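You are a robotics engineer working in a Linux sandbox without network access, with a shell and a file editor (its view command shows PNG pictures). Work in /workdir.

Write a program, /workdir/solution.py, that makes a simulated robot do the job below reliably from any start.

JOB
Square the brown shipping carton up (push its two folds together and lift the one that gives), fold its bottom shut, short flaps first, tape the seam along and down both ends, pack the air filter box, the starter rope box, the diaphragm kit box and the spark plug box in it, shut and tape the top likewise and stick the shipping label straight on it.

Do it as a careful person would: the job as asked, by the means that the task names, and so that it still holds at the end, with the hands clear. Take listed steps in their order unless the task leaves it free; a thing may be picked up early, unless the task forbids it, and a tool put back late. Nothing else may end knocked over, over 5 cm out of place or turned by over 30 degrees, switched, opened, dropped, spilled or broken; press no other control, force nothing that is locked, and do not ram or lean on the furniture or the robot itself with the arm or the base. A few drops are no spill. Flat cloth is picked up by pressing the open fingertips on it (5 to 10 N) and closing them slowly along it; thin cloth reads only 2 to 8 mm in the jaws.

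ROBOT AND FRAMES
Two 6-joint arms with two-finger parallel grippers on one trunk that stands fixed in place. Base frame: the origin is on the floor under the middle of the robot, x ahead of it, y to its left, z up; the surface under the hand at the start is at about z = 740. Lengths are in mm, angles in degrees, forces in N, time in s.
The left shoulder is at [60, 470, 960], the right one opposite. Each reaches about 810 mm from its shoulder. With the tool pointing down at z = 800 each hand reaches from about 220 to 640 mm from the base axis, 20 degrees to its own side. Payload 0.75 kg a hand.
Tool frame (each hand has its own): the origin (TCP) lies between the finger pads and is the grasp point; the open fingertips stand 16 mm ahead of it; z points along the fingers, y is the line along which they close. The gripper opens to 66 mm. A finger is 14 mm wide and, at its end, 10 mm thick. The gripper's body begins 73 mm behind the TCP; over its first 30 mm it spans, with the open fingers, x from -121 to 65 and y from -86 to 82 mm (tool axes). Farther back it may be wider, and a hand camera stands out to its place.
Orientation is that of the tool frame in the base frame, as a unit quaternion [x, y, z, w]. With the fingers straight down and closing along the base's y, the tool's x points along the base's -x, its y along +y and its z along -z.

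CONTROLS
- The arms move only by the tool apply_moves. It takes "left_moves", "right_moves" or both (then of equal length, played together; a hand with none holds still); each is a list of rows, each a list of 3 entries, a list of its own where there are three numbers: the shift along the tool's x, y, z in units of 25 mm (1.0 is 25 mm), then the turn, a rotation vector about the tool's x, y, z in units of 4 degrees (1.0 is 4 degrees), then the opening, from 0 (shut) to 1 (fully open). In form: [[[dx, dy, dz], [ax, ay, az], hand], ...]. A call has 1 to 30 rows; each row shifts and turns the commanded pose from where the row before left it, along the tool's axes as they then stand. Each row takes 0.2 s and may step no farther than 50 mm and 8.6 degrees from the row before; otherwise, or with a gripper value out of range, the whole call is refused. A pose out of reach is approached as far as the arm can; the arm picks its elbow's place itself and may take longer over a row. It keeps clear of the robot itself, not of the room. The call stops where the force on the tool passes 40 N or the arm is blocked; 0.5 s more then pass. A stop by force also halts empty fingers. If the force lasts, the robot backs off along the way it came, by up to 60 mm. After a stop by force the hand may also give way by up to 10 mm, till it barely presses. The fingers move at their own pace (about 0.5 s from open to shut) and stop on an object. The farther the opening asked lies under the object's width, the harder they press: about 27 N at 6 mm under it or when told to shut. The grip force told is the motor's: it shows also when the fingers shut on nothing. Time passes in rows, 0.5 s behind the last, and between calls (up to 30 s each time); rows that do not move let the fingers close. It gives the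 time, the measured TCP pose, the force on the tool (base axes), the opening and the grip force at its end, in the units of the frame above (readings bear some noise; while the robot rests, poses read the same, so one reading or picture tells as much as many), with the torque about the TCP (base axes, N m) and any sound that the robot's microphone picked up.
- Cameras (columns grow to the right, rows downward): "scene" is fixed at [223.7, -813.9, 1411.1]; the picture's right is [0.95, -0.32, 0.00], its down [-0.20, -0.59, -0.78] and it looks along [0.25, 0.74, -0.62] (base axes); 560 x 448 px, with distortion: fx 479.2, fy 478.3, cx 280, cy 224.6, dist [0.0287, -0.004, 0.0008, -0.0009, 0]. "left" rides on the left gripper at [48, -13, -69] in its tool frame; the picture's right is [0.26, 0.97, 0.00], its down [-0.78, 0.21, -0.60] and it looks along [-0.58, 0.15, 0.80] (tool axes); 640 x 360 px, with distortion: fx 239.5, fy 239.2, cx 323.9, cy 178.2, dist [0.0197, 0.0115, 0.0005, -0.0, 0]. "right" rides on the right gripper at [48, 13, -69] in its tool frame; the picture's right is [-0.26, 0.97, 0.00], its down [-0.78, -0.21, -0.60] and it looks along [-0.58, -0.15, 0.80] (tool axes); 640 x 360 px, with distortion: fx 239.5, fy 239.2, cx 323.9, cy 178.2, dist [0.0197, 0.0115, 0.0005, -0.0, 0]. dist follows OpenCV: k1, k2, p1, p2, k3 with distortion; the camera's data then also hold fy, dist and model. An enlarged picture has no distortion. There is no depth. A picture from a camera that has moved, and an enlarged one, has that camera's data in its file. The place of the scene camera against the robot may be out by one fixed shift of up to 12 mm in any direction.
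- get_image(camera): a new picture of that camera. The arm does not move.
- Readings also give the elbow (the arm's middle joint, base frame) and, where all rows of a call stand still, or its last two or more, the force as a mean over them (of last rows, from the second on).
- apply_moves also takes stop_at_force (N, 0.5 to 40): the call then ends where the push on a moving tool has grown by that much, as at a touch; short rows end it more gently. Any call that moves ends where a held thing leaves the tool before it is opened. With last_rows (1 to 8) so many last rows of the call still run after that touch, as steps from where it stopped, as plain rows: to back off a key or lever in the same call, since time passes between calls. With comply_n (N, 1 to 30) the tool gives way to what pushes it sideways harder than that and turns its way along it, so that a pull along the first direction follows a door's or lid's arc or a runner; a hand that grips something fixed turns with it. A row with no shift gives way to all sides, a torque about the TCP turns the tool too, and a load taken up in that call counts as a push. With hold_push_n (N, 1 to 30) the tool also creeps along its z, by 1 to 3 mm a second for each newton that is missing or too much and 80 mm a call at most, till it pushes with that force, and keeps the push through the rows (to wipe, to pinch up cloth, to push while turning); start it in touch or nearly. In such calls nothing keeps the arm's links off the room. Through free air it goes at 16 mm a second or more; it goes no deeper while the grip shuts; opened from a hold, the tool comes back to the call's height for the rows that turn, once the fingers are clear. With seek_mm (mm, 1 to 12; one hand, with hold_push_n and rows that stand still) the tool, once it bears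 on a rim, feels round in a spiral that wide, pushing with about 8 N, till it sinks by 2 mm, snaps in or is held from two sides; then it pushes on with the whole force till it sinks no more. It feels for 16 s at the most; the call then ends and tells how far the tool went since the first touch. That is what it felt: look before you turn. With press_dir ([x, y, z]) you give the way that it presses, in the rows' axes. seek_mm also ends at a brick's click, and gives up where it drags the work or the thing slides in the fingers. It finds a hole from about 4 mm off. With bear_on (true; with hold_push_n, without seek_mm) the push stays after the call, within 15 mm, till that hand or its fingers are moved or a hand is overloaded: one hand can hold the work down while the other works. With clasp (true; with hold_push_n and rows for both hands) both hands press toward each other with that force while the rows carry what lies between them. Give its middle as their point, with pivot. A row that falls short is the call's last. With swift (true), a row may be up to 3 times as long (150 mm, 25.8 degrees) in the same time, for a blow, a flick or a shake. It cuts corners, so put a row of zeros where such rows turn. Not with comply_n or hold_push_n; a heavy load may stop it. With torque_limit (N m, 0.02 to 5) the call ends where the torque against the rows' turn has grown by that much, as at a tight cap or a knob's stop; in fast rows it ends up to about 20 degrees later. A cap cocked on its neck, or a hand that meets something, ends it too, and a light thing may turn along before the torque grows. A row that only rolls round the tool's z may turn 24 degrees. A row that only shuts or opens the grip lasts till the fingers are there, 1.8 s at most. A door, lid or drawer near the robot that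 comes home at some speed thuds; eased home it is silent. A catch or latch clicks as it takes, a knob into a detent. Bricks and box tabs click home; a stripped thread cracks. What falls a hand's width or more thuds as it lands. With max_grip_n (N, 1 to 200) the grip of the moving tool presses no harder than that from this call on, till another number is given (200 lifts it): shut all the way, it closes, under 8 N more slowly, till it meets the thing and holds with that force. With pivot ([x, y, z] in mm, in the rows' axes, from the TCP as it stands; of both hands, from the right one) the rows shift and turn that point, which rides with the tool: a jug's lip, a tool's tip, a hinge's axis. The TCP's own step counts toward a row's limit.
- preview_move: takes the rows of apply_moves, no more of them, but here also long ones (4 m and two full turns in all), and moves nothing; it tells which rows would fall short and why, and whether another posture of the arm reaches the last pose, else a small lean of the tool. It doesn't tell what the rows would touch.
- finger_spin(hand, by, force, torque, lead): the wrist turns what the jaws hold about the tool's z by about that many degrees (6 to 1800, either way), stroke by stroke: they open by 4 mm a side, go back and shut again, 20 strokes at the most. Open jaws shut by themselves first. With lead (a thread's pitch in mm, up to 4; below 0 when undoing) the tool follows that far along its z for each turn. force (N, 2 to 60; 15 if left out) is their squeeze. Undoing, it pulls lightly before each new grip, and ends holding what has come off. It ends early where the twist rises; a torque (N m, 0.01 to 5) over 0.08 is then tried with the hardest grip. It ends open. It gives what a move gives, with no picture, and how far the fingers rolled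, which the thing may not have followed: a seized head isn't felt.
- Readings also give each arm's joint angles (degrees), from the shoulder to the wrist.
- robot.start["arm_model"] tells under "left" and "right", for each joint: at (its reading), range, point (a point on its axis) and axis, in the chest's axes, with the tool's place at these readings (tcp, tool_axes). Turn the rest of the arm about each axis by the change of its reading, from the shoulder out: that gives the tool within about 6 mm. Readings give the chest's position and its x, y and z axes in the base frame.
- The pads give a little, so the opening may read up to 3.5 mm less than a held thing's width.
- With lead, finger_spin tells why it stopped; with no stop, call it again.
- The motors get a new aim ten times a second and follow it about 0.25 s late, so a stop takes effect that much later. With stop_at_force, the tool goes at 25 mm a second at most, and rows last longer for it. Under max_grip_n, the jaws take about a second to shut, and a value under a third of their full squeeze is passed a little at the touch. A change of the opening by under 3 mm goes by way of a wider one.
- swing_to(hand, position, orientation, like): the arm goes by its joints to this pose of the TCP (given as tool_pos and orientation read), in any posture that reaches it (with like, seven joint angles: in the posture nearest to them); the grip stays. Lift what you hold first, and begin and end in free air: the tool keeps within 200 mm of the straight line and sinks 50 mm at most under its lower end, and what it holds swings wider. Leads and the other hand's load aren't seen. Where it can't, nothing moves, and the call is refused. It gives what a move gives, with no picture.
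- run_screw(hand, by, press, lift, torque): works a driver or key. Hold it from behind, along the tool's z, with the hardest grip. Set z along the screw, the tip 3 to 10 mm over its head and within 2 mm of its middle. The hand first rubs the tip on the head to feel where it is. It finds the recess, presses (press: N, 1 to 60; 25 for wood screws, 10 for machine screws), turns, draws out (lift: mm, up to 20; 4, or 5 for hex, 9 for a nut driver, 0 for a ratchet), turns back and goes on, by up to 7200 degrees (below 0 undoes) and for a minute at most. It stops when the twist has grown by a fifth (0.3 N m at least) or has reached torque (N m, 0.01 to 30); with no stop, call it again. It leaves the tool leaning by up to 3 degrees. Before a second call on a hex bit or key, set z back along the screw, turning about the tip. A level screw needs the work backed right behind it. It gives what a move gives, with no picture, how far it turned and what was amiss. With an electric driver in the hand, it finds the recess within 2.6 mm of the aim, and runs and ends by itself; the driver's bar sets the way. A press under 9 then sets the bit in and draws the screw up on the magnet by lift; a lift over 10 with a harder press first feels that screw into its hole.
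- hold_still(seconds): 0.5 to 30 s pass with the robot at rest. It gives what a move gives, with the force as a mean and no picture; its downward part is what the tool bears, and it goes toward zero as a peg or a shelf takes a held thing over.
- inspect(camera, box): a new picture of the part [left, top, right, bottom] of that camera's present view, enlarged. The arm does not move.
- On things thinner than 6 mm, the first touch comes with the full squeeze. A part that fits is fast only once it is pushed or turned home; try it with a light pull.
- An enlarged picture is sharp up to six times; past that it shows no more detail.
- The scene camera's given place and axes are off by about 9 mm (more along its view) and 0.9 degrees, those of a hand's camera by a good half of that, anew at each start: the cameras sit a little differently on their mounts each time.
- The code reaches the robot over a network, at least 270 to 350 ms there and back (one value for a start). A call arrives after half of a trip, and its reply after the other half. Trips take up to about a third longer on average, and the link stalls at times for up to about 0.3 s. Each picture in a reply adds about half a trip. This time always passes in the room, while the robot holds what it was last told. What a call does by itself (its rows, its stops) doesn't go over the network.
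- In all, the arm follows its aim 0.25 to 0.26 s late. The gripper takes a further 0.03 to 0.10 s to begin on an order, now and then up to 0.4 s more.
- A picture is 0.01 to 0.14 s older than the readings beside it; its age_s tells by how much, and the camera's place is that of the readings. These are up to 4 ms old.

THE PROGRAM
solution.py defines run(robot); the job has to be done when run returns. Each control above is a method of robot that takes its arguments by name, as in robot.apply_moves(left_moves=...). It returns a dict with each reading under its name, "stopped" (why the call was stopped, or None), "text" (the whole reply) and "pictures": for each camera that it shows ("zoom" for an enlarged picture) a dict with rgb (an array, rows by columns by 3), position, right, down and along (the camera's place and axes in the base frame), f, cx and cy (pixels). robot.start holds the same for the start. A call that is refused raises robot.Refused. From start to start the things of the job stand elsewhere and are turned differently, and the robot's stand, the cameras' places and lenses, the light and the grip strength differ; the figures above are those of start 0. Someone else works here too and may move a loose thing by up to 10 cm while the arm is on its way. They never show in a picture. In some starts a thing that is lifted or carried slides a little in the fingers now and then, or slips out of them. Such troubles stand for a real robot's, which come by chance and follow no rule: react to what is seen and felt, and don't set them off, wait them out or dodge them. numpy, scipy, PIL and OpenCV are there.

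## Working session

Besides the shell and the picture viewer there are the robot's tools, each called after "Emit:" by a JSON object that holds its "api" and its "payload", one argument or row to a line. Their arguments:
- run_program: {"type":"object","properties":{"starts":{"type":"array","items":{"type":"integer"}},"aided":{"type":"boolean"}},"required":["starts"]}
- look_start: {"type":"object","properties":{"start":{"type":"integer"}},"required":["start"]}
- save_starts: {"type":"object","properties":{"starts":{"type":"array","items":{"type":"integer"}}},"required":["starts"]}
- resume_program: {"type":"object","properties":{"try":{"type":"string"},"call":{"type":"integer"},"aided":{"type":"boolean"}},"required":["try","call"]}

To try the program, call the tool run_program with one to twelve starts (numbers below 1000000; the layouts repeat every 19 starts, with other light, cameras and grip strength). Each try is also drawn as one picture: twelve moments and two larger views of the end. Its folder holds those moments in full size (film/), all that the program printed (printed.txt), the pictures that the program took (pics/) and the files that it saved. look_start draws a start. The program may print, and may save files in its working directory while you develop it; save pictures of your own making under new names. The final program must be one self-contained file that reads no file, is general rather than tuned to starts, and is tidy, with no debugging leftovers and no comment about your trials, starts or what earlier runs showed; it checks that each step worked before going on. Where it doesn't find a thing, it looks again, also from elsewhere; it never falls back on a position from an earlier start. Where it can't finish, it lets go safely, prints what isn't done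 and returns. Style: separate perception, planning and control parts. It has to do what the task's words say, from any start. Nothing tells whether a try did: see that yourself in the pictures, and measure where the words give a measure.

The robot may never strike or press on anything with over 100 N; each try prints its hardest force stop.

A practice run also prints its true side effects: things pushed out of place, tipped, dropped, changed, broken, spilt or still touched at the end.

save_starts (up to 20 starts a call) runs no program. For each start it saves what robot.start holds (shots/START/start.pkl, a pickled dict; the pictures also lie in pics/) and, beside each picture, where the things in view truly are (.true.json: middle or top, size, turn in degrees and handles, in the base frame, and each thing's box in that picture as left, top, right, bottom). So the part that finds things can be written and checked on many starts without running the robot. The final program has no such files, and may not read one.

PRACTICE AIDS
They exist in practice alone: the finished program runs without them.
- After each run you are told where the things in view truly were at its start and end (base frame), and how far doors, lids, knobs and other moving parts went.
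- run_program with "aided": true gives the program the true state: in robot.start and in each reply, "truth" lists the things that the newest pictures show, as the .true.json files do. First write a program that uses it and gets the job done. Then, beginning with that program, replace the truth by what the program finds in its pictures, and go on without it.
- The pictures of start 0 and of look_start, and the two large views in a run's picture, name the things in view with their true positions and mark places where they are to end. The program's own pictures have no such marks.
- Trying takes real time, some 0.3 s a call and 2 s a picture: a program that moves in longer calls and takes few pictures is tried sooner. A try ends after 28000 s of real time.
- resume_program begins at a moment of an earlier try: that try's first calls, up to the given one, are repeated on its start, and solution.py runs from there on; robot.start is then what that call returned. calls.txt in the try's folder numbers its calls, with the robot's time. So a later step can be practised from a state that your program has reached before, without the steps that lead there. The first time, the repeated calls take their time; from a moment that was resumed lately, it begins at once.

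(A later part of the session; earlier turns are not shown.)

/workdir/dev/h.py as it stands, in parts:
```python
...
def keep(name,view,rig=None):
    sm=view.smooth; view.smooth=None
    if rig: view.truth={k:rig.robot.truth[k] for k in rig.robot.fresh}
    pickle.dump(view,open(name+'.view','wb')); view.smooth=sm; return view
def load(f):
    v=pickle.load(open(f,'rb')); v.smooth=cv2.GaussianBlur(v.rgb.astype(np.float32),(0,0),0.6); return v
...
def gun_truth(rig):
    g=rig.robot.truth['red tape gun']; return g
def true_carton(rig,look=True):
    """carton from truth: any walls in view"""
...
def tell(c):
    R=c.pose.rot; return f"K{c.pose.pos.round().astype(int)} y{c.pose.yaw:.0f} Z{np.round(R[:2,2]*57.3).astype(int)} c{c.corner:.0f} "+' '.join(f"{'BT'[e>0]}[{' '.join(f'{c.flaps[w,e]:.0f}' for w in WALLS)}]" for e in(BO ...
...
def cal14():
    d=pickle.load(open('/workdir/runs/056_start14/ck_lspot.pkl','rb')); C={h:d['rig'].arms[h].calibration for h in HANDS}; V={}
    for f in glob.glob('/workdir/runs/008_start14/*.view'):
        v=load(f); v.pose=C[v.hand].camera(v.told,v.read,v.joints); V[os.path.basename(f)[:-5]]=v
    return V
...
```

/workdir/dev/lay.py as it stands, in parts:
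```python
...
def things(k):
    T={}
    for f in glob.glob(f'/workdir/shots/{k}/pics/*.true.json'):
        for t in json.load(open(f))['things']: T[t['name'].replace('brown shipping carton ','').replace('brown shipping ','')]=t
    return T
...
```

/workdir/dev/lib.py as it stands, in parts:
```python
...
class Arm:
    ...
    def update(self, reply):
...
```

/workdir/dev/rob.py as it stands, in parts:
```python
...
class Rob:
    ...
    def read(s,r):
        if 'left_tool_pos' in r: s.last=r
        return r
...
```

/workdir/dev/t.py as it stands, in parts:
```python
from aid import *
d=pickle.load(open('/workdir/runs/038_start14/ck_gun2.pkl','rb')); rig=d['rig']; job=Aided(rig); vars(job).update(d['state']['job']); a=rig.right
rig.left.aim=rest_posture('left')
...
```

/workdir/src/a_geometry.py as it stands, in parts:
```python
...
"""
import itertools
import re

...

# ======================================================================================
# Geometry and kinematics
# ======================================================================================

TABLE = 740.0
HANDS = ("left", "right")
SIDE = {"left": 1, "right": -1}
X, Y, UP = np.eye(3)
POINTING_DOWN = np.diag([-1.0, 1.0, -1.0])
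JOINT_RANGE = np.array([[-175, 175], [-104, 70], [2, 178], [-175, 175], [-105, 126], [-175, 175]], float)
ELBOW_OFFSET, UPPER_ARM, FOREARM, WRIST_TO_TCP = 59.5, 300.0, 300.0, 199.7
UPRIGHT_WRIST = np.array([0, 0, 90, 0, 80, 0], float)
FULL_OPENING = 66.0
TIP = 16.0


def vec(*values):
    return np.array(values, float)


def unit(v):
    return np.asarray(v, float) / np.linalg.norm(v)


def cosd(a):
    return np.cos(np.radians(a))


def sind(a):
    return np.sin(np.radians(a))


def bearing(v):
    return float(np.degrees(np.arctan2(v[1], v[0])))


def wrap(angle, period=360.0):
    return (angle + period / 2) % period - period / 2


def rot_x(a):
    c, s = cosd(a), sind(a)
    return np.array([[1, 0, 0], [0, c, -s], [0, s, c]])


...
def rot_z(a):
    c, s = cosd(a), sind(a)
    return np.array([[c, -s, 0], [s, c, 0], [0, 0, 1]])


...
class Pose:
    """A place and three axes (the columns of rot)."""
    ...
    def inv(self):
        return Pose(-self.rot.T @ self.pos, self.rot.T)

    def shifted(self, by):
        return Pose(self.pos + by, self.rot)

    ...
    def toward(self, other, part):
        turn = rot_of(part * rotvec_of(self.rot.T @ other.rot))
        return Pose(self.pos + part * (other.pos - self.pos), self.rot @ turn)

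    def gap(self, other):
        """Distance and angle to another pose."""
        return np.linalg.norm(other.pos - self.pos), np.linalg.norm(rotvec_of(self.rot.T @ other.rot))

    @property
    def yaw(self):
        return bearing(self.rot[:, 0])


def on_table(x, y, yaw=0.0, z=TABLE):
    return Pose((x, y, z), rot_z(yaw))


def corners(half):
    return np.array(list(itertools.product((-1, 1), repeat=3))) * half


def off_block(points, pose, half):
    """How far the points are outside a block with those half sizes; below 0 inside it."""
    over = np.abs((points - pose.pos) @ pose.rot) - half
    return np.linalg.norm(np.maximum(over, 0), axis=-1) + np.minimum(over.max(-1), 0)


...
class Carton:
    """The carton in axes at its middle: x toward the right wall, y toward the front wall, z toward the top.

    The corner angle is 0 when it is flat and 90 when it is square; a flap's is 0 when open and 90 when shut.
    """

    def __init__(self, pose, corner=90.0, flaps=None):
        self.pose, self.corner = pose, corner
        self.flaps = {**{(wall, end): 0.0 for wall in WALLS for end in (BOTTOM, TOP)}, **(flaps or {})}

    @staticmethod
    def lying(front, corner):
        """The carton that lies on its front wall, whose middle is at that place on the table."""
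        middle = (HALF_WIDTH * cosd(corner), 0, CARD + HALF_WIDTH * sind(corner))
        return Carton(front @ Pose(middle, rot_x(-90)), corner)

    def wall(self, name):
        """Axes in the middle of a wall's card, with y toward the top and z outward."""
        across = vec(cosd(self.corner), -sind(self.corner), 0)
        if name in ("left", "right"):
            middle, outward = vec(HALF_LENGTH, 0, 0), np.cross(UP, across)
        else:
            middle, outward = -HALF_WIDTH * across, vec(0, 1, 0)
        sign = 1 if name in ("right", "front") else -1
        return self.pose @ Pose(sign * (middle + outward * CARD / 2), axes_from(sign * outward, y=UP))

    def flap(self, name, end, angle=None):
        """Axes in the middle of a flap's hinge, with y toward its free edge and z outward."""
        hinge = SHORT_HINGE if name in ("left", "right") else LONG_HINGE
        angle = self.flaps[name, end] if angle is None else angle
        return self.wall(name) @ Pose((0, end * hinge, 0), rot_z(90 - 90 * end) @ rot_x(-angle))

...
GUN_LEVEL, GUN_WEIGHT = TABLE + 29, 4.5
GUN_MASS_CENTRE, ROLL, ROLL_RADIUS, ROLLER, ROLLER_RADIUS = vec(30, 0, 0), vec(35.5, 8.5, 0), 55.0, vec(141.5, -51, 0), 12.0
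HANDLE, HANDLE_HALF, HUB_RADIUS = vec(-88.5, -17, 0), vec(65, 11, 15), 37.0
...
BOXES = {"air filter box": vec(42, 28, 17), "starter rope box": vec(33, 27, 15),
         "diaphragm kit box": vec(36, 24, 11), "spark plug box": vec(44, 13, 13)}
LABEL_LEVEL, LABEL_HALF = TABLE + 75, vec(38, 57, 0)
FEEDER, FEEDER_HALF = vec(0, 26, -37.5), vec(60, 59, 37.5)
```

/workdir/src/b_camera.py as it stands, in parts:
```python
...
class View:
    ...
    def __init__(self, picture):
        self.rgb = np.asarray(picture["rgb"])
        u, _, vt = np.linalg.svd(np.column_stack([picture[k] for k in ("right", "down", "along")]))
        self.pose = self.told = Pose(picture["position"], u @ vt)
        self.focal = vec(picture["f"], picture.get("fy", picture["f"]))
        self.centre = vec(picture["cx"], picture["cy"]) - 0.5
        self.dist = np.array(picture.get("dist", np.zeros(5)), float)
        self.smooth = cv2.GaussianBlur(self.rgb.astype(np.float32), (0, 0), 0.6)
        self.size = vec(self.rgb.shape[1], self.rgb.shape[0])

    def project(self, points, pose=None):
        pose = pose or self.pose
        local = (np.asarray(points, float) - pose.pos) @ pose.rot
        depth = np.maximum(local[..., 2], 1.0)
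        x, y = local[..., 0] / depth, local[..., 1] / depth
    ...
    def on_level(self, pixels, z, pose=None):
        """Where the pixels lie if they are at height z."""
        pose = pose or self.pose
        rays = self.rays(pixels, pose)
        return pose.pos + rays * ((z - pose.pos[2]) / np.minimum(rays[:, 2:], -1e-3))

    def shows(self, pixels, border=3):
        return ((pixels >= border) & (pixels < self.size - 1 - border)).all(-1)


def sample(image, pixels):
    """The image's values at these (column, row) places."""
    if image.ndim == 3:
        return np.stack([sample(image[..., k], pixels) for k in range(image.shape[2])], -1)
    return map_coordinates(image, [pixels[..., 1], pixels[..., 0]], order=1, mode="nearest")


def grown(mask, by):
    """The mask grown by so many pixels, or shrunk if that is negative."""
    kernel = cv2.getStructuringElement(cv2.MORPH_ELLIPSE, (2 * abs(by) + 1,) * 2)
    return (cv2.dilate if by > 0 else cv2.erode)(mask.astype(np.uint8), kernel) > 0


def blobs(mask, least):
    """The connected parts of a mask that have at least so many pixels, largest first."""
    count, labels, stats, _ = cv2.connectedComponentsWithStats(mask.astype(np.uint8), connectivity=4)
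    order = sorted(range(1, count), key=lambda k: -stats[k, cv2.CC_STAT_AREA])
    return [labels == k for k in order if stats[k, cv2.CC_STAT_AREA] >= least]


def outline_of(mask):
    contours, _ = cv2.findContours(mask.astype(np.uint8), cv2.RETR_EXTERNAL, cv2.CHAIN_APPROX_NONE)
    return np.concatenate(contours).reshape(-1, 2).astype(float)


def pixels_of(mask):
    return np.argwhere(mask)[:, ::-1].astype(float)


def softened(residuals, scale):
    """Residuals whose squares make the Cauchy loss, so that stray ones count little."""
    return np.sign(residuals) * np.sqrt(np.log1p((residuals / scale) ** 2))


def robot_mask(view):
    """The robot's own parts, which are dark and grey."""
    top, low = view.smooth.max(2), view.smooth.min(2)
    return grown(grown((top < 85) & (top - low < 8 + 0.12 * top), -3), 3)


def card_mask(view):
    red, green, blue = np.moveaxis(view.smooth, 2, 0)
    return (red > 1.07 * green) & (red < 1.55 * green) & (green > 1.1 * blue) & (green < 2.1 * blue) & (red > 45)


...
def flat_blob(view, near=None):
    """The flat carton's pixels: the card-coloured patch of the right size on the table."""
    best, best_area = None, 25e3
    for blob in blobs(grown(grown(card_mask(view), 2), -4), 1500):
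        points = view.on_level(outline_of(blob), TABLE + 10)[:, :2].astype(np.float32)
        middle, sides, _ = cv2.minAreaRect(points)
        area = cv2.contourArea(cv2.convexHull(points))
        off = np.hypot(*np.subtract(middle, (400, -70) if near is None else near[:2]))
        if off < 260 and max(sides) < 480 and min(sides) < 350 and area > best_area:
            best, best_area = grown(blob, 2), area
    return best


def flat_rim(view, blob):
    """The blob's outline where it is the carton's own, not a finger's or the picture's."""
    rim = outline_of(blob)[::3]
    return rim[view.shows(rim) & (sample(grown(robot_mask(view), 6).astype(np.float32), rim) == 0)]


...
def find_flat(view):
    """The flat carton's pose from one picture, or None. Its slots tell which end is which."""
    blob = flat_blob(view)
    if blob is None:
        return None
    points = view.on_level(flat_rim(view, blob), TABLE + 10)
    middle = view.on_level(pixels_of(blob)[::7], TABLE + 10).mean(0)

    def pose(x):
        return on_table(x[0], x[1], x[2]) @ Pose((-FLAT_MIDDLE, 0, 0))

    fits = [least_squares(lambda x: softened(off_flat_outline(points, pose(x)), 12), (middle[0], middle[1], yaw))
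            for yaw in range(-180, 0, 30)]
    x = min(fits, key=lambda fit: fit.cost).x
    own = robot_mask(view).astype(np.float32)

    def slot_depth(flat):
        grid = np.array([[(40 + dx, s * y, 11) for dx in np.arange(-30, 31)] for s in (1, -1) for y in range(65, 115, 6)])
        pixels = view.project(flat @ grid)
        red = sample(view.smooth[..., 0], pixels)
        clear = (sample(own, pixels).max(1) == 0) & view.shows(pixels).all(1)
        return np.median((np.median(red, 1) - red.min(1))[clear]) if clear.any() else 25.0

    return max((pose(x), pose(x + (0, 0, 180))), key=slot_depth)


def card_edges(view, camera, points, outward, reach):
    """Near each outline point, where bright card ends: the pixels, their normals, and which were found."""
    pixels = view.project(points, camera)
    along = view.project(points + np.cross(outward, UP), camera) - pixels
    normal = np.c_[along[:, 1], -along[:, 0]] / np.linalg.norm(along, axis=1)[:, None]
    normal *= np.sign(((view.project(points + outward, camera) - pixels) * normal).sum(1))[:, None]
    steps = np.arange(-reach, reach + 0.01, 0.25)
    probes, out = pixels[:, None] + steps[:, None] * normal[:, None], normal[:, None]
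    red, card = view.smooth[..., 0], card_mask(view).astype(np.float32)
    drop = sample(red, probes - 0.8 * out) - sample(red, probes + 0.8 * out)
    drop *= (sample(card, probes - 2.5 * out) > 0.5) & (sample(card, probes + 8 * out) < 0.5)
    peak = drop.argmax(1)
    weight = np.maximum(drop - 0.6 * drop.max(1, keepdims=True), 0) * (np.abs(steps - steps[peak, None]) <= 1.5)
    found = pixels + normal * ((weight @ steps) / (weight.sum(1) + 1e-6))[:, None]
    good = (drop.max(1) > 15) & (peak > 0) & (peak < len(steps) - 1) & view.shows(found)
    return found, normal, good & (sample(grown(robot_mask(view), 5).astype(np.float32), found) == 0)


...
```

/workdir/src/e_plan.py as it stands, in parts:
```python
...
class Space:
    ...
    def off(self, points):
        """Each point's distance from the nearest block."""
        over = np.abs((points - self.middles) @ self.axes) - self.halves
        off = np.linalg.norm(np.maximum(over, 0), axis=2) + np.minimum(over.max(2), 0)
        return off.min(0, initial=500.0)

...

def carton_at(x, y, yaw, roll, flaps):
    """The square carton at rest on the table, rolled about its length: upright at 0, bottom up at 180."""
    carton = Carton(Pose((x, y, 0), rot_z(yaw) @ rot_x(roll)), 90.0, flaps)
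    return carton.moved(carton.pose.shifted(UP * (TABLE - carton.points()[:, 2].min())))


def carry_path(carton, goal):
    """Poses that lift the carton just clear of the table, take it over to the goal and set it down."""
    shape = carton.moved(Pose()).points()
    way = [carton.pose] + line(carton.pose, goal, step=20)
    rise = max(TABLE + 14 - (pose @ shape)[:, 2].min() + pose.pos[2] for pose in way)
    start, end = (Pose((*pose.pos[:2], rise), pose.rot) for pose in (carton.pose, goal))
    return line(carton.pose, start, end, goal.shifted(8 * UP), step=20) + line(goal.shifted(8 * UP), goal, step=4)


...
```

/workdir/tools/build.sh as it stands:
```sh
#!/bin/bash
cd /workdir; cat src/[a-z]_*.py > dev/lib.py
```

```bash
cd /workdir; python3 - <<'E'
p='src/b_camera.py'; s=open(p).read()
s=s.replace('''        self.smooth = cv2.GaussianBlur(self.rgb.astype(np.float32), (0, 0), 0.6)
        self.size = vec(self.rgb.shape[1], self.rgb.shape[0])
''','''        self.smooth = cv2.GaussianBlur(self.rgb.astype(np.float32), (0, 0), 0.6)
        self.size = vec(self.rgb.shape[1], self.rgb.shape[0])

    @functools.cached_property
    def masks(self):
        return colour_masks(self)
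''')
s=s.replace('''def card_mask(view):
    red, green, blue = np.moveaxis(view.smooth, 2, 0)
    return (red > 1.07 * green) & (red < 1.55 * green) & (green > 1.1 * blue) & (green < 2.1 * blue) & (red > 45)
''','''def colour_masks(view):
    """The picture's pixels by colour. The table's own green takes out the camera's colour cast."""
    logs, light = np.log(cv2.GaussianBlur(view.smooth, (0, 0), 0.6) + 4), view.smooth.max(2)
    red, blue = logs[..., 0] - logs[..., 1], logs[..., 2] - logs[..., 1]
    table = (np.abs(red + 0.15) < 0.12) & (np.abs(blue + 0.14) < 0.13) & (light > 60)
    if table.mean() > 0.02:
        red, blue = red - np.median(red[table]) - 0.14, blue - np.median(blue[table]) - 0.14
    masks = {"table": np.hypot(red + 0.14, blue + 0.14) < 0.085,
             "card": (red > 0.05) & (red < 0.44) & (blue < -0.1) & (blue > -0.72) & (light > 45),
             "carton": (red > 0.03) & (red < 0.6) & (red - blue > 0.22),
             "tape": (red > 0.3) & (red < 0.62) & (blue < -0.68),
             "blue": (blue > 0.17) & (red < -0.17),
             "green": (red < -0.33) & (blue < -0.2),
             "red": (red > 0.55) & (blue > -0.5),
             "yellow": (blue < -0.62) & (red < 0.1 - 0.22 * blue) & (red > -0.15),
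             "white": (np.hypot(red, blue) < 0.1) & (light > 150)}
    return {"robot": robot_mask(view), **{name: mask & (light > 22) for name, mask in masks.items()}}
''')
s=s.replace("grown(grown(card_mask(view), 2), -4)",'grown(grown(view.masks["card"], 2), -4)').replace("card_mask(view).astype",'view.masks["card"].astype')
s=s.replace("grown(robot_mask(view), 6)",'grown(view.masks["robot"], 6)').replace("grown(robot_mask(view), 5)",'grown(view.masks["robot"], 5)').replace("own = robot_mask(view)",'own = view.masks["robot"]')
open(p,'w').write(s)
p='src/a_geometry.py'; s=open(p).read()
s=s.replace("import itertools\n","import functools\nimport itertools\n")
s=s.replace('''    @staticmethod
    def lying(front, corner):''','''    @staticmethod
    def resting(x, y, yaw, roll, flaps=None, corner=90.0):
        """The carton on the table, rolled about its length: upright at 0, on its front at -90, bottom up at 180."""
        pose = Pose((x, y, 0), rot_z(yaw) @ rot_x(roll))
        return Carton(pose.shifted(UP * (TABLE - Carton(pose, corner, flaps).points()[:, 2].min())), corner, flaps)

    @staticmethod
    def lying(front, corner):''')
s=s.replace('''    @property
    def upper_end(self):''','''    @property
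    def roll(self):
        return 90.0 * round(bearing((self.pose.rot[2, 2], self.pose.rot[2, 1])) / 90)

    @property
    def upper_end(self):''')
s=s.replace('''LABEL_LEVEL, LABEL_HALF =''','''BOX_COLOURS = dict(zip(BOXES, ("blue", "green", "red", "yellow")))
LABEL_LEVEL, LABEL_HALF =''')
open(p,'w').write(s)
p='src/e_plan.py'; s=open(p).read()
a=s.index('def carton_at('); b=s.index('def carry_path(')
s=s[:a]+s[b:]; s=s.replace('carton_at(','Carton.resting(')
open(p,'w').write(s)
p='src/f_job.py'; s=open(p).read(); s=s.replace('carton_at(','Carton.resting('); open(p,'w').write(s)
open('src/c_things.py','w').write('''

# ======================================================================================
# Perception: finding things by their outlines
# ======================================================================================

def silhouette(view, parts, scale=1):
    """The pixels that convex parts cover, each part given by its corner points."""
    cover = np.zeros((int(view.size[1]) // scale, int(view.size[0]) // scale), np.uint8)
    for part in parts:
        pixels = np.clip((view.project(part) + 0.5) / scale - 0.5, -4000, 4000)
        cv2.fillConvexPoly(cover, cv2.convexHull(np.int32(np.round(8 * pixels))), 1, shift=3)
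    return cover > 0


def at_pixels(mask, pixels):
    column, row = np.moveaxis(np.round(pixels).astype(int), -1, 0)
    return mask[np.clip(row, 0, mask.shape[0] - 1), np.clip(column, 0, mask.shape[1] - 1)]


def outline_points(view, parts):
    """Points on the parts' joint outline, as blends of their corner points, with its outward normals."""
    points, blends, normals, first = np.concatenate(parts), [], [], 0
    for part in parts:
        pixels = view.project(part)
        hull = cv2.convexHull(np.float32(pixels), returnPoints=False).ravel()
        for a, b in zip(hull, np.roll(hull, -1)):
            along = pixels[b] - pixels[a]
            count = min(int(np.linalg.norm(along) / 5 + 0.5), 24)
            for share in (np.arange(count) + 0.5) / max(count, 1):
                blends.append(np.bincount((first + a, first + b), (1 - share, share), len(points)))
                normal = unit((along[1], -along[0]))
                normals.append(normal * np.sign(normal @ (pixels[a] - pixels.mean(0))))
        first += len(part)
    blends, normals = np.reshape(blends, (-1, len(points))), np.reshape(normals, (-1, 2))
    pixels = view.project(blends @ points)
    outer = ~at_pixels(silhouette(view, parts), pixels + 3 * normals) | ~view.shows(pixels)
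    return blends[outer], normals[outer]


def mask_edges(view, mask, pixels, normals, reach):
    """Where the mask ends near each pixel, along its normal; the colours place that to a part of a pixel."""
    steps = np.arange(-reach - 4, reach + 4.5)
    inside = at_pixels(mask, pixels[:, None] + steps[:, None] * normals[:, None]).astype(float)
    fall = np.lib.stride_tricks.sliding_window_view(inside, 8, axis=1) @ np.repeat((0.25, -0.25), 4)
    places = steps[:fall.shape[1]] + 3.5
    best = (fall - 0.3 * np.abs(places) / reach).argmax(1)
    rough, fine = pixels + places[best, None] * normals, np.linspace(-3, 3, 13)
    colours = sample(view.smooth, rough[:, None] + fine[:, None] * normals[:, None])
    change = np.linalg.norm(np.diff(colours, axis=1), axis=2) ** 3 + 1e-6
    shift = change @ (fine[1:] - 0.25) / change.sum(1)
    return rough + shift[:, None] * normals, fall[np.arange(len(best)), best] > 0.7


class Fit:
    """A model fitted to its outline in pictures, each with a mask of the thing.

    The model gives the thing's convex parts for some values. "seen" is the share of the outline
    that the pictures show, "met" the share of that which the fit meets, and "doubt" how far
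    each value may be off.
    """

    def __init__(self, sights, model, start, spread, reaches=(12, 5, 3), within=1.5):
        self.values = start = np.array(start, float)
        hidden = [grown(view.masks["robot"] & ~mask, 3) for view, mask in sights]
        for reach in reaches:
            parts, matches, shown, total = model(self.values), [], 0, 0
            for (view, mask), robot in zip(sights, hidden):
                blends, normals = outline_points(view, parts)
                pixels = view.project(blends @ np.concatenate(parts))
                found, good = mask_edges(view, mask, pixels, normals, reach)
                clear = view.shows(pixels, 4) & ~at_pixels(robot, pixels)
                good &= clear & view.shows(found, 4) & ~at_pixels(robot, found)
                matches.append((view, blends[good], found[good], normals[good]))
                shown, total = shown + clear.sum(), total + len(clear)

            def misses(values):
                points = np.concatenate(model(values))
                return np.concatenate([((view.project(blends @ points) - found) * normals).sum(1) for view, blends, found, normals in matches])

            solution = least_squares(lambda values: np.r_[softened(misses(values), reach / 4), (values - start) / spread],
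                                     self.values, x_scale=spread, max_nfev=6)
            self.values = solution.x
        self.seen, self.met = shown / max(total, 1), (np.abs(misses(self.values)) < within).sum() / max(shown, 1)
        self.doubt = 2 * np.sqrt(np.diag(np.linalg.inv(solution.jac.T @ solution.jac)))


def filled(mask):
    hull = cv2.convexHull(np.int32(outline_of(mask)))
    return cv2.fillConvexPoly(np.zeros(mask.shape, np.uint8), hull, 1) > 0


def patches(view, colour, level, size, near=None, gaps=3):
    """The patches of a colour that would be a thing of about that size (mm) at that height: each filled, with its place."""
    for blob in blobs(grown(grown(view.masks[colour], gaps), -gaps), 80)[:8]:
        blob = filled(blob)
        place = view.on_level(pixels_of(blob).mean(0), level)[0]
        span = np.sqrt(blob.sum()) * ((place - view.pose.pos) @ view.pose.rot[:, 2]) / view.focal[0]
        within = np.hypot(*(place - near)[:2]) < 170 if near is not None else 190 < place[0] < 800 and abs(place[1]) < 720
        if within and 0.5 * size < span < 1.9 * size:
            yield blob, place


def best_fit(fits, seen=0.6, met=0.7):
    return max((fit for fit in fits if fit.seen > seen and fit.met > met and fit.doubt[:3].max() < 4), key=lambda fit: fit.met, default=None)


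def find_box(view, name, level_at, near=None):
    """The pose of a box that lies flat, or None; level_at gives the height of what lies under a place."""
    half, fits = BOXES[name], []

    def pose(values):
        return on_table(*values, level_at(values) + half[2])

    for blob, place in patches(view, BOX_COLOURS[name], TABLE + 1.3 * half[2], 2 * np.sqrt(half[0] * half[1]), near, gaps=6):
        reach = np.sqrt(blob.sum()) / 5
        fits += [Fit([(view, blob)], lambda values: [pose(values) @ corners(half)], (*place[:2], yaw), (30, 30, 40),
                     (max(reach, 8), max(reach / 2, 5), 4), 1 + reach / 12) for yaw in (0, 45, 90, 135)]
    fit = best_fit(fits)
    return fit and pose(fit.values)


def find_label(view, near=None):
    """The label's pose on its feeder, or None. Its free end points to the robot."""
    fits = []
    for blob, place in patches(view, "white", LABEL_LEVEL, 93, near):
        fits += [Fit([(view, blob)], lambda values: [on_table(*values, LABEL_LEVEL) @ corners(LABEL_HALF)[::2]],
                     (*place[:2], yaw), (30, 30, 40), (16, 6, 4), 2) for yaw in (-135, -90, -45)]
    fit = best_fit(fits)
    return fit and on_table(*fit.values[:2], wrap(fit.values[2] + 90, 180) - 90, LABEL_LEVEL)


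def gun_reds():
    """The gun's red parts: the rounded handle and the face of the hub."""
    handle = [(x * (HANDLE_HALF[0] - inset), y * width, z * height) for x, y, z in corners(np.ones(3))
              for inset, width, height in ((4, 11, 10), (4, 6, 15), (0, 7, 11))]
    hub = [(HUB_RADIUS * cosd(a), HUB_RADIUS * sind(a), 27) for a in range(0, 360, 15)]
    return [HANDLE + handle, ROLL + hub]


def find_gun(view, near=None):
    """The pose of the tape gun as it lies with its roll up, or None."""
    red, reds, fits = view.masks["red"], gun_reds(), []
    spine = HANDLE + np.linspace(-1, 1, 12)[:, None] * (55, 0, 0)
    for _, place in patches(view, "red", GUN_LEVEL + 27, 66, None if near is None else near @ ROLL):
        poses = [on_table(*place[:2], yaw, GUN_LEVEL) @ Pose(-ROLL) for yaw in range(-180, 180, 4)]
        covered = [(at_pixels(red, pixels) & view.shows(pixels)).mean() for pixels in (view.project(pose @ spine) for pose in poses)]
        start = poses[np.argmax(np.convolve(covered, (1, 2, 3, 2, 1), "same"))]
        fits.append(Fit([(view, red)], lambda values: [on_table(*values, GUN_LEVEL) @ part for part in reds],
                        (*start.pos[:2], start.yaw), (30, 30, 20), (16, 8, 5), 3))
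    fit = best_fit(fits, seen=0.45)
    return fit and on_table(*fit.values, GUN_LEVEL)


def find_carton(views, carton, shear=2.0):
    """The carton, fitted from how it is thought to stand; None if it is not seen. Open flaps may have moved too."""
    loose = [flap for flap, angle in carton.flaps.items() if angle < 80 and carton.flap(*flap).rot[2, 1] > 0.3]
    sights = [(view, grown(grown(view.masks["carton"], 1), -1)) for view in views]

    def model(values):
        return Carton.resting(*values[:3], carton.roll, {**carton.flaps, **dict(zip(loose, values[4:]))}, values[3])

    def parts(values):
        return model(values).points().reshape(-1, 8, 3)

    def fitted(place):
        return Fit(sights, parts, (*place, carton.corner, *(carton.flaps[flap] for flap in loose)),
                   (30, 30, 12, shear, *(1 + min(abs(carton.flaps[flap]), 8) for flap in loose)), (18, 8, 4), 2)

    def overlap(place):
        moved = on_table(*place) @ on_table(*thought).inv() @ shape
        return sum(worth[silhouette(view, moved, 4)].sum() for view, worth in zip(views, worths))

    thought, shape = vec(*carton.pose.pos[:2], carton.pose.yaw), carton.points().reshape(-1, 8, 3)
    fit = best_fit([fitted(thought)], seen=0.35, met=0.6)
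    if fit is None:
        worths = [np.where(mask, 1.0, np.where(view.masks["robot"], 0.0, -2.0))[2::4, 2::4] for view, mask in sights]
        places = [thought + step for step in itertools.product(range(-120, 121, 24), range(-120, 121, 24), range(-36, 37, 12))]
        fit = best_fit([fitted(place) for place in sorted(places, key=overlap)[-4:]], seen=0.35, met=0.5)
    return fit and model(fit.values)


class TableMap:
    """Which cells of the table's plane were seen to be bare table, and which were seen white."""

    CELL = 10.0
    PLACES = np.stack([*np.mgrid[180:820:CELL, -300:700:CELL], np.full((64, 100), TABLE)], -1)

    def __init__(self, views):
        self.bare, self.white = np.zeros((2, *self.PLACES.shape[:2]), bool)
        for view in views:
            sight = self.PLACES - view.pose.pos
            pixels = view.project(self.PLACES)
            shown = view.shows(pixels) & (sight @ view.pose.rot[:, 2] > 100) & (np.linalg.norm(sight, axis=2) < -2.6 * sight[..., 2])
            self.bare |= shown & at_pixels(grown(view.masks["table"], -1), pixels)
            self.white |= shown & at_pixels(view.masks["white"], pixels)

    def covered_by(self, blocks, margin):
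        return np.any([off_block(self.PLACES, pose, half + (0, 0, 100)) < margin for pose, half in blocks], axis=0)

    def usable(self, loose):
        """The cells where a thing can be put, once the loose blocks are out of the way."""
        table = grown(grown(self.bare, -1), 1)
        return grown(grown(table | (self.covered_by(loose, 25) & filled(table)), 2), -3)

    def board(self, known):
        """Blocks for the white board that leans back on its foot behind the things, if it was seen."""
        found = blobs(self.white & ~grown(grown(self.bare, -1), 1) & ~self.covered_by(known, 35) & (self.PLACES[..., 0] > 540), 40)
        if not found:
            return []
        x, y, _ = self.PLACES[found[0]].T
        foot = y[x < x.min() + 60]
        return [(Pose((x.min() - 10 + back + 100, (foot.min() + foot.max()) / 2, TABLE)), vec(100, np.ptp(foot) / 2 + 30, height))
                for back, height in ((0, 60), (25, 130), (60, 280))]
''')
E
sh tools/build.sh; cd dev; sed -i 's/sm=view.smooth; view.smooth=None/sm=view.smooth; view.smooth=None; view.__dict__.pop("masks",None)/' h.py; cat > t_p.py <<'E'
from h import *
from lay import things
V=cal14(); T=things(14); V.update({f[8:11]+f[f.rindex('/'):-5]:load(f) for f in ['../runs/053_start14/lab0.view','../runs/053_start14/lab1.view','../runs/020_start14/above.view','../runs/037_start14/top.view']})
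def err(P,t,per=180): return '-' if P is None else f"{P.pos[0]-t['centre'][0]:.0f},{P.pos[1]-t['centre'][1]:.0f},{wrap(P.yaw-t['yaw'],per):.0f}"
t0=time.time()
for k,v in sorted(V.items()):
    print(f'{k:10s}',*[f"{err(find_box(v,n,lambda p:TABLE),T[n]):12s}" for n in BOXES],f"{err(find_label(v),T['shipping label']):12s}",err(find_gun(v),T['red tape gun'],360))
print(time.time()-t0)
for f in ('037_start14/top','051_start14/v1','053_start14/v1','058_start14/done','051_start14/pair','053_start14/lab0'):
    v=load(f'../runs/{f}.view')
    if not hasattr(v,'truth'): continue
    class R: pass
    r=R(); r.robot=R(); r.robot.truth=v.truth; r.robot.fresh=set(v.truth); c=true_carton(r,False); c0=pickle.load(open('../runs/'+{'037':'038_start14/ck_gun2','051':'051_start14/ck_'+('packed3' if 'pair' in f else 'taped2')}.get(f[:3],'053_start14/ck_taped3')+'.pkl','rb'))['state']['job']['carton']
    print(f,tell(c)[:22],end=' ')
    for d in((8,-8,3),(70,-60,15)):
        t0=time.time(); g=find_carton([v],Carton.resting(c.pose.pos[0]+d[0],c.pose.pos[1]+d[1],c.pose.yaw+d[2],c.roll,c0.flaps,c0.corner)); print('|',g and tell(g)[:36],round(time.time()-t0,1),end='')
    print()
E
python3 t_p.py
```

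```text
020/above  -            -            -            -            -            -8,-3,0
037/top    -            -            1,-5,-2      -            -            -
053/lab0   -            -            -            -            -4,-6,-0     -
053/lab1   -            -            -1,-6,-2     -            -4,-5,-1     -
c0         -            -            -            -            -2,-5,-0     -
c1         -            -            -            1,-2,1       -            -
c10        -            0,-4,-0      -            -            -            -
c11        -            -            -            -            -            -6,0,2
c12        -            -            -            -            -            -
c13        -            -            1,-4,-0      -            -            -
c2         -            -            2,-5,-2      -            -            -
c3         3,-1,-3      -            1,-5,-2      2,-2,-0      -            -
c4         -            -            2,-5,-4      -            -            -
c5         -            -            0,-5,-1      -            -            -
c6         -            -            -            -            -            -
c7         -            -            -            -            -            -
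c8         -            -            0,-4,-2      -            -            -5,-3,3
c9         -            -            -            -            -            -5,-0,1
find       1,-2,-1      -            2,-5,-6      -            -            -5,-1,-1
s0         -            -            -            -            -0,-5,-0     -
s1         -            -            -            -            -2,-5,-0     -
10.066170692443848
037_start14/top K[416  28 866] y-92 Z[ | K[415  25 867] y-92 Z[0 0] c88 B[90  0.5| K[415  25 867] y-92 Z[0 0] c88 B[90  2.7
051_start14/v1 K[440 -27 866] y-63 Z[ | K[437 -30 867] y-63 Z[0 0] c86 B[90  0.5| K[437 -30 867] y-63 Z[0 0] c86 B[90  2.7
053_start14/v1 K[439 -39 792] y-65 Z[ | K[436 -42 793] y-66 Z[0 0] c87 B[90  0.5| K[436 -42 793] y-66 Z[0 0] c87 B[90  2.6
058_start14/done K[396 101 792] y-92 Z[ | K[396  99 793] y-92 Z[0 0] c88 B[90  0.5| K[396  98 793] y-92 Z[0 0] c88 B[90  2.7
051_start14/pair K[398  77 792] y-89 Z[ | None 4.0| None 4.3
053_start14/lab0 K[439 -39 792] y-65 Z[ | K[436 -46 793] y-65 Z[0 0] c86 B[90  0.5| None 2.9
```

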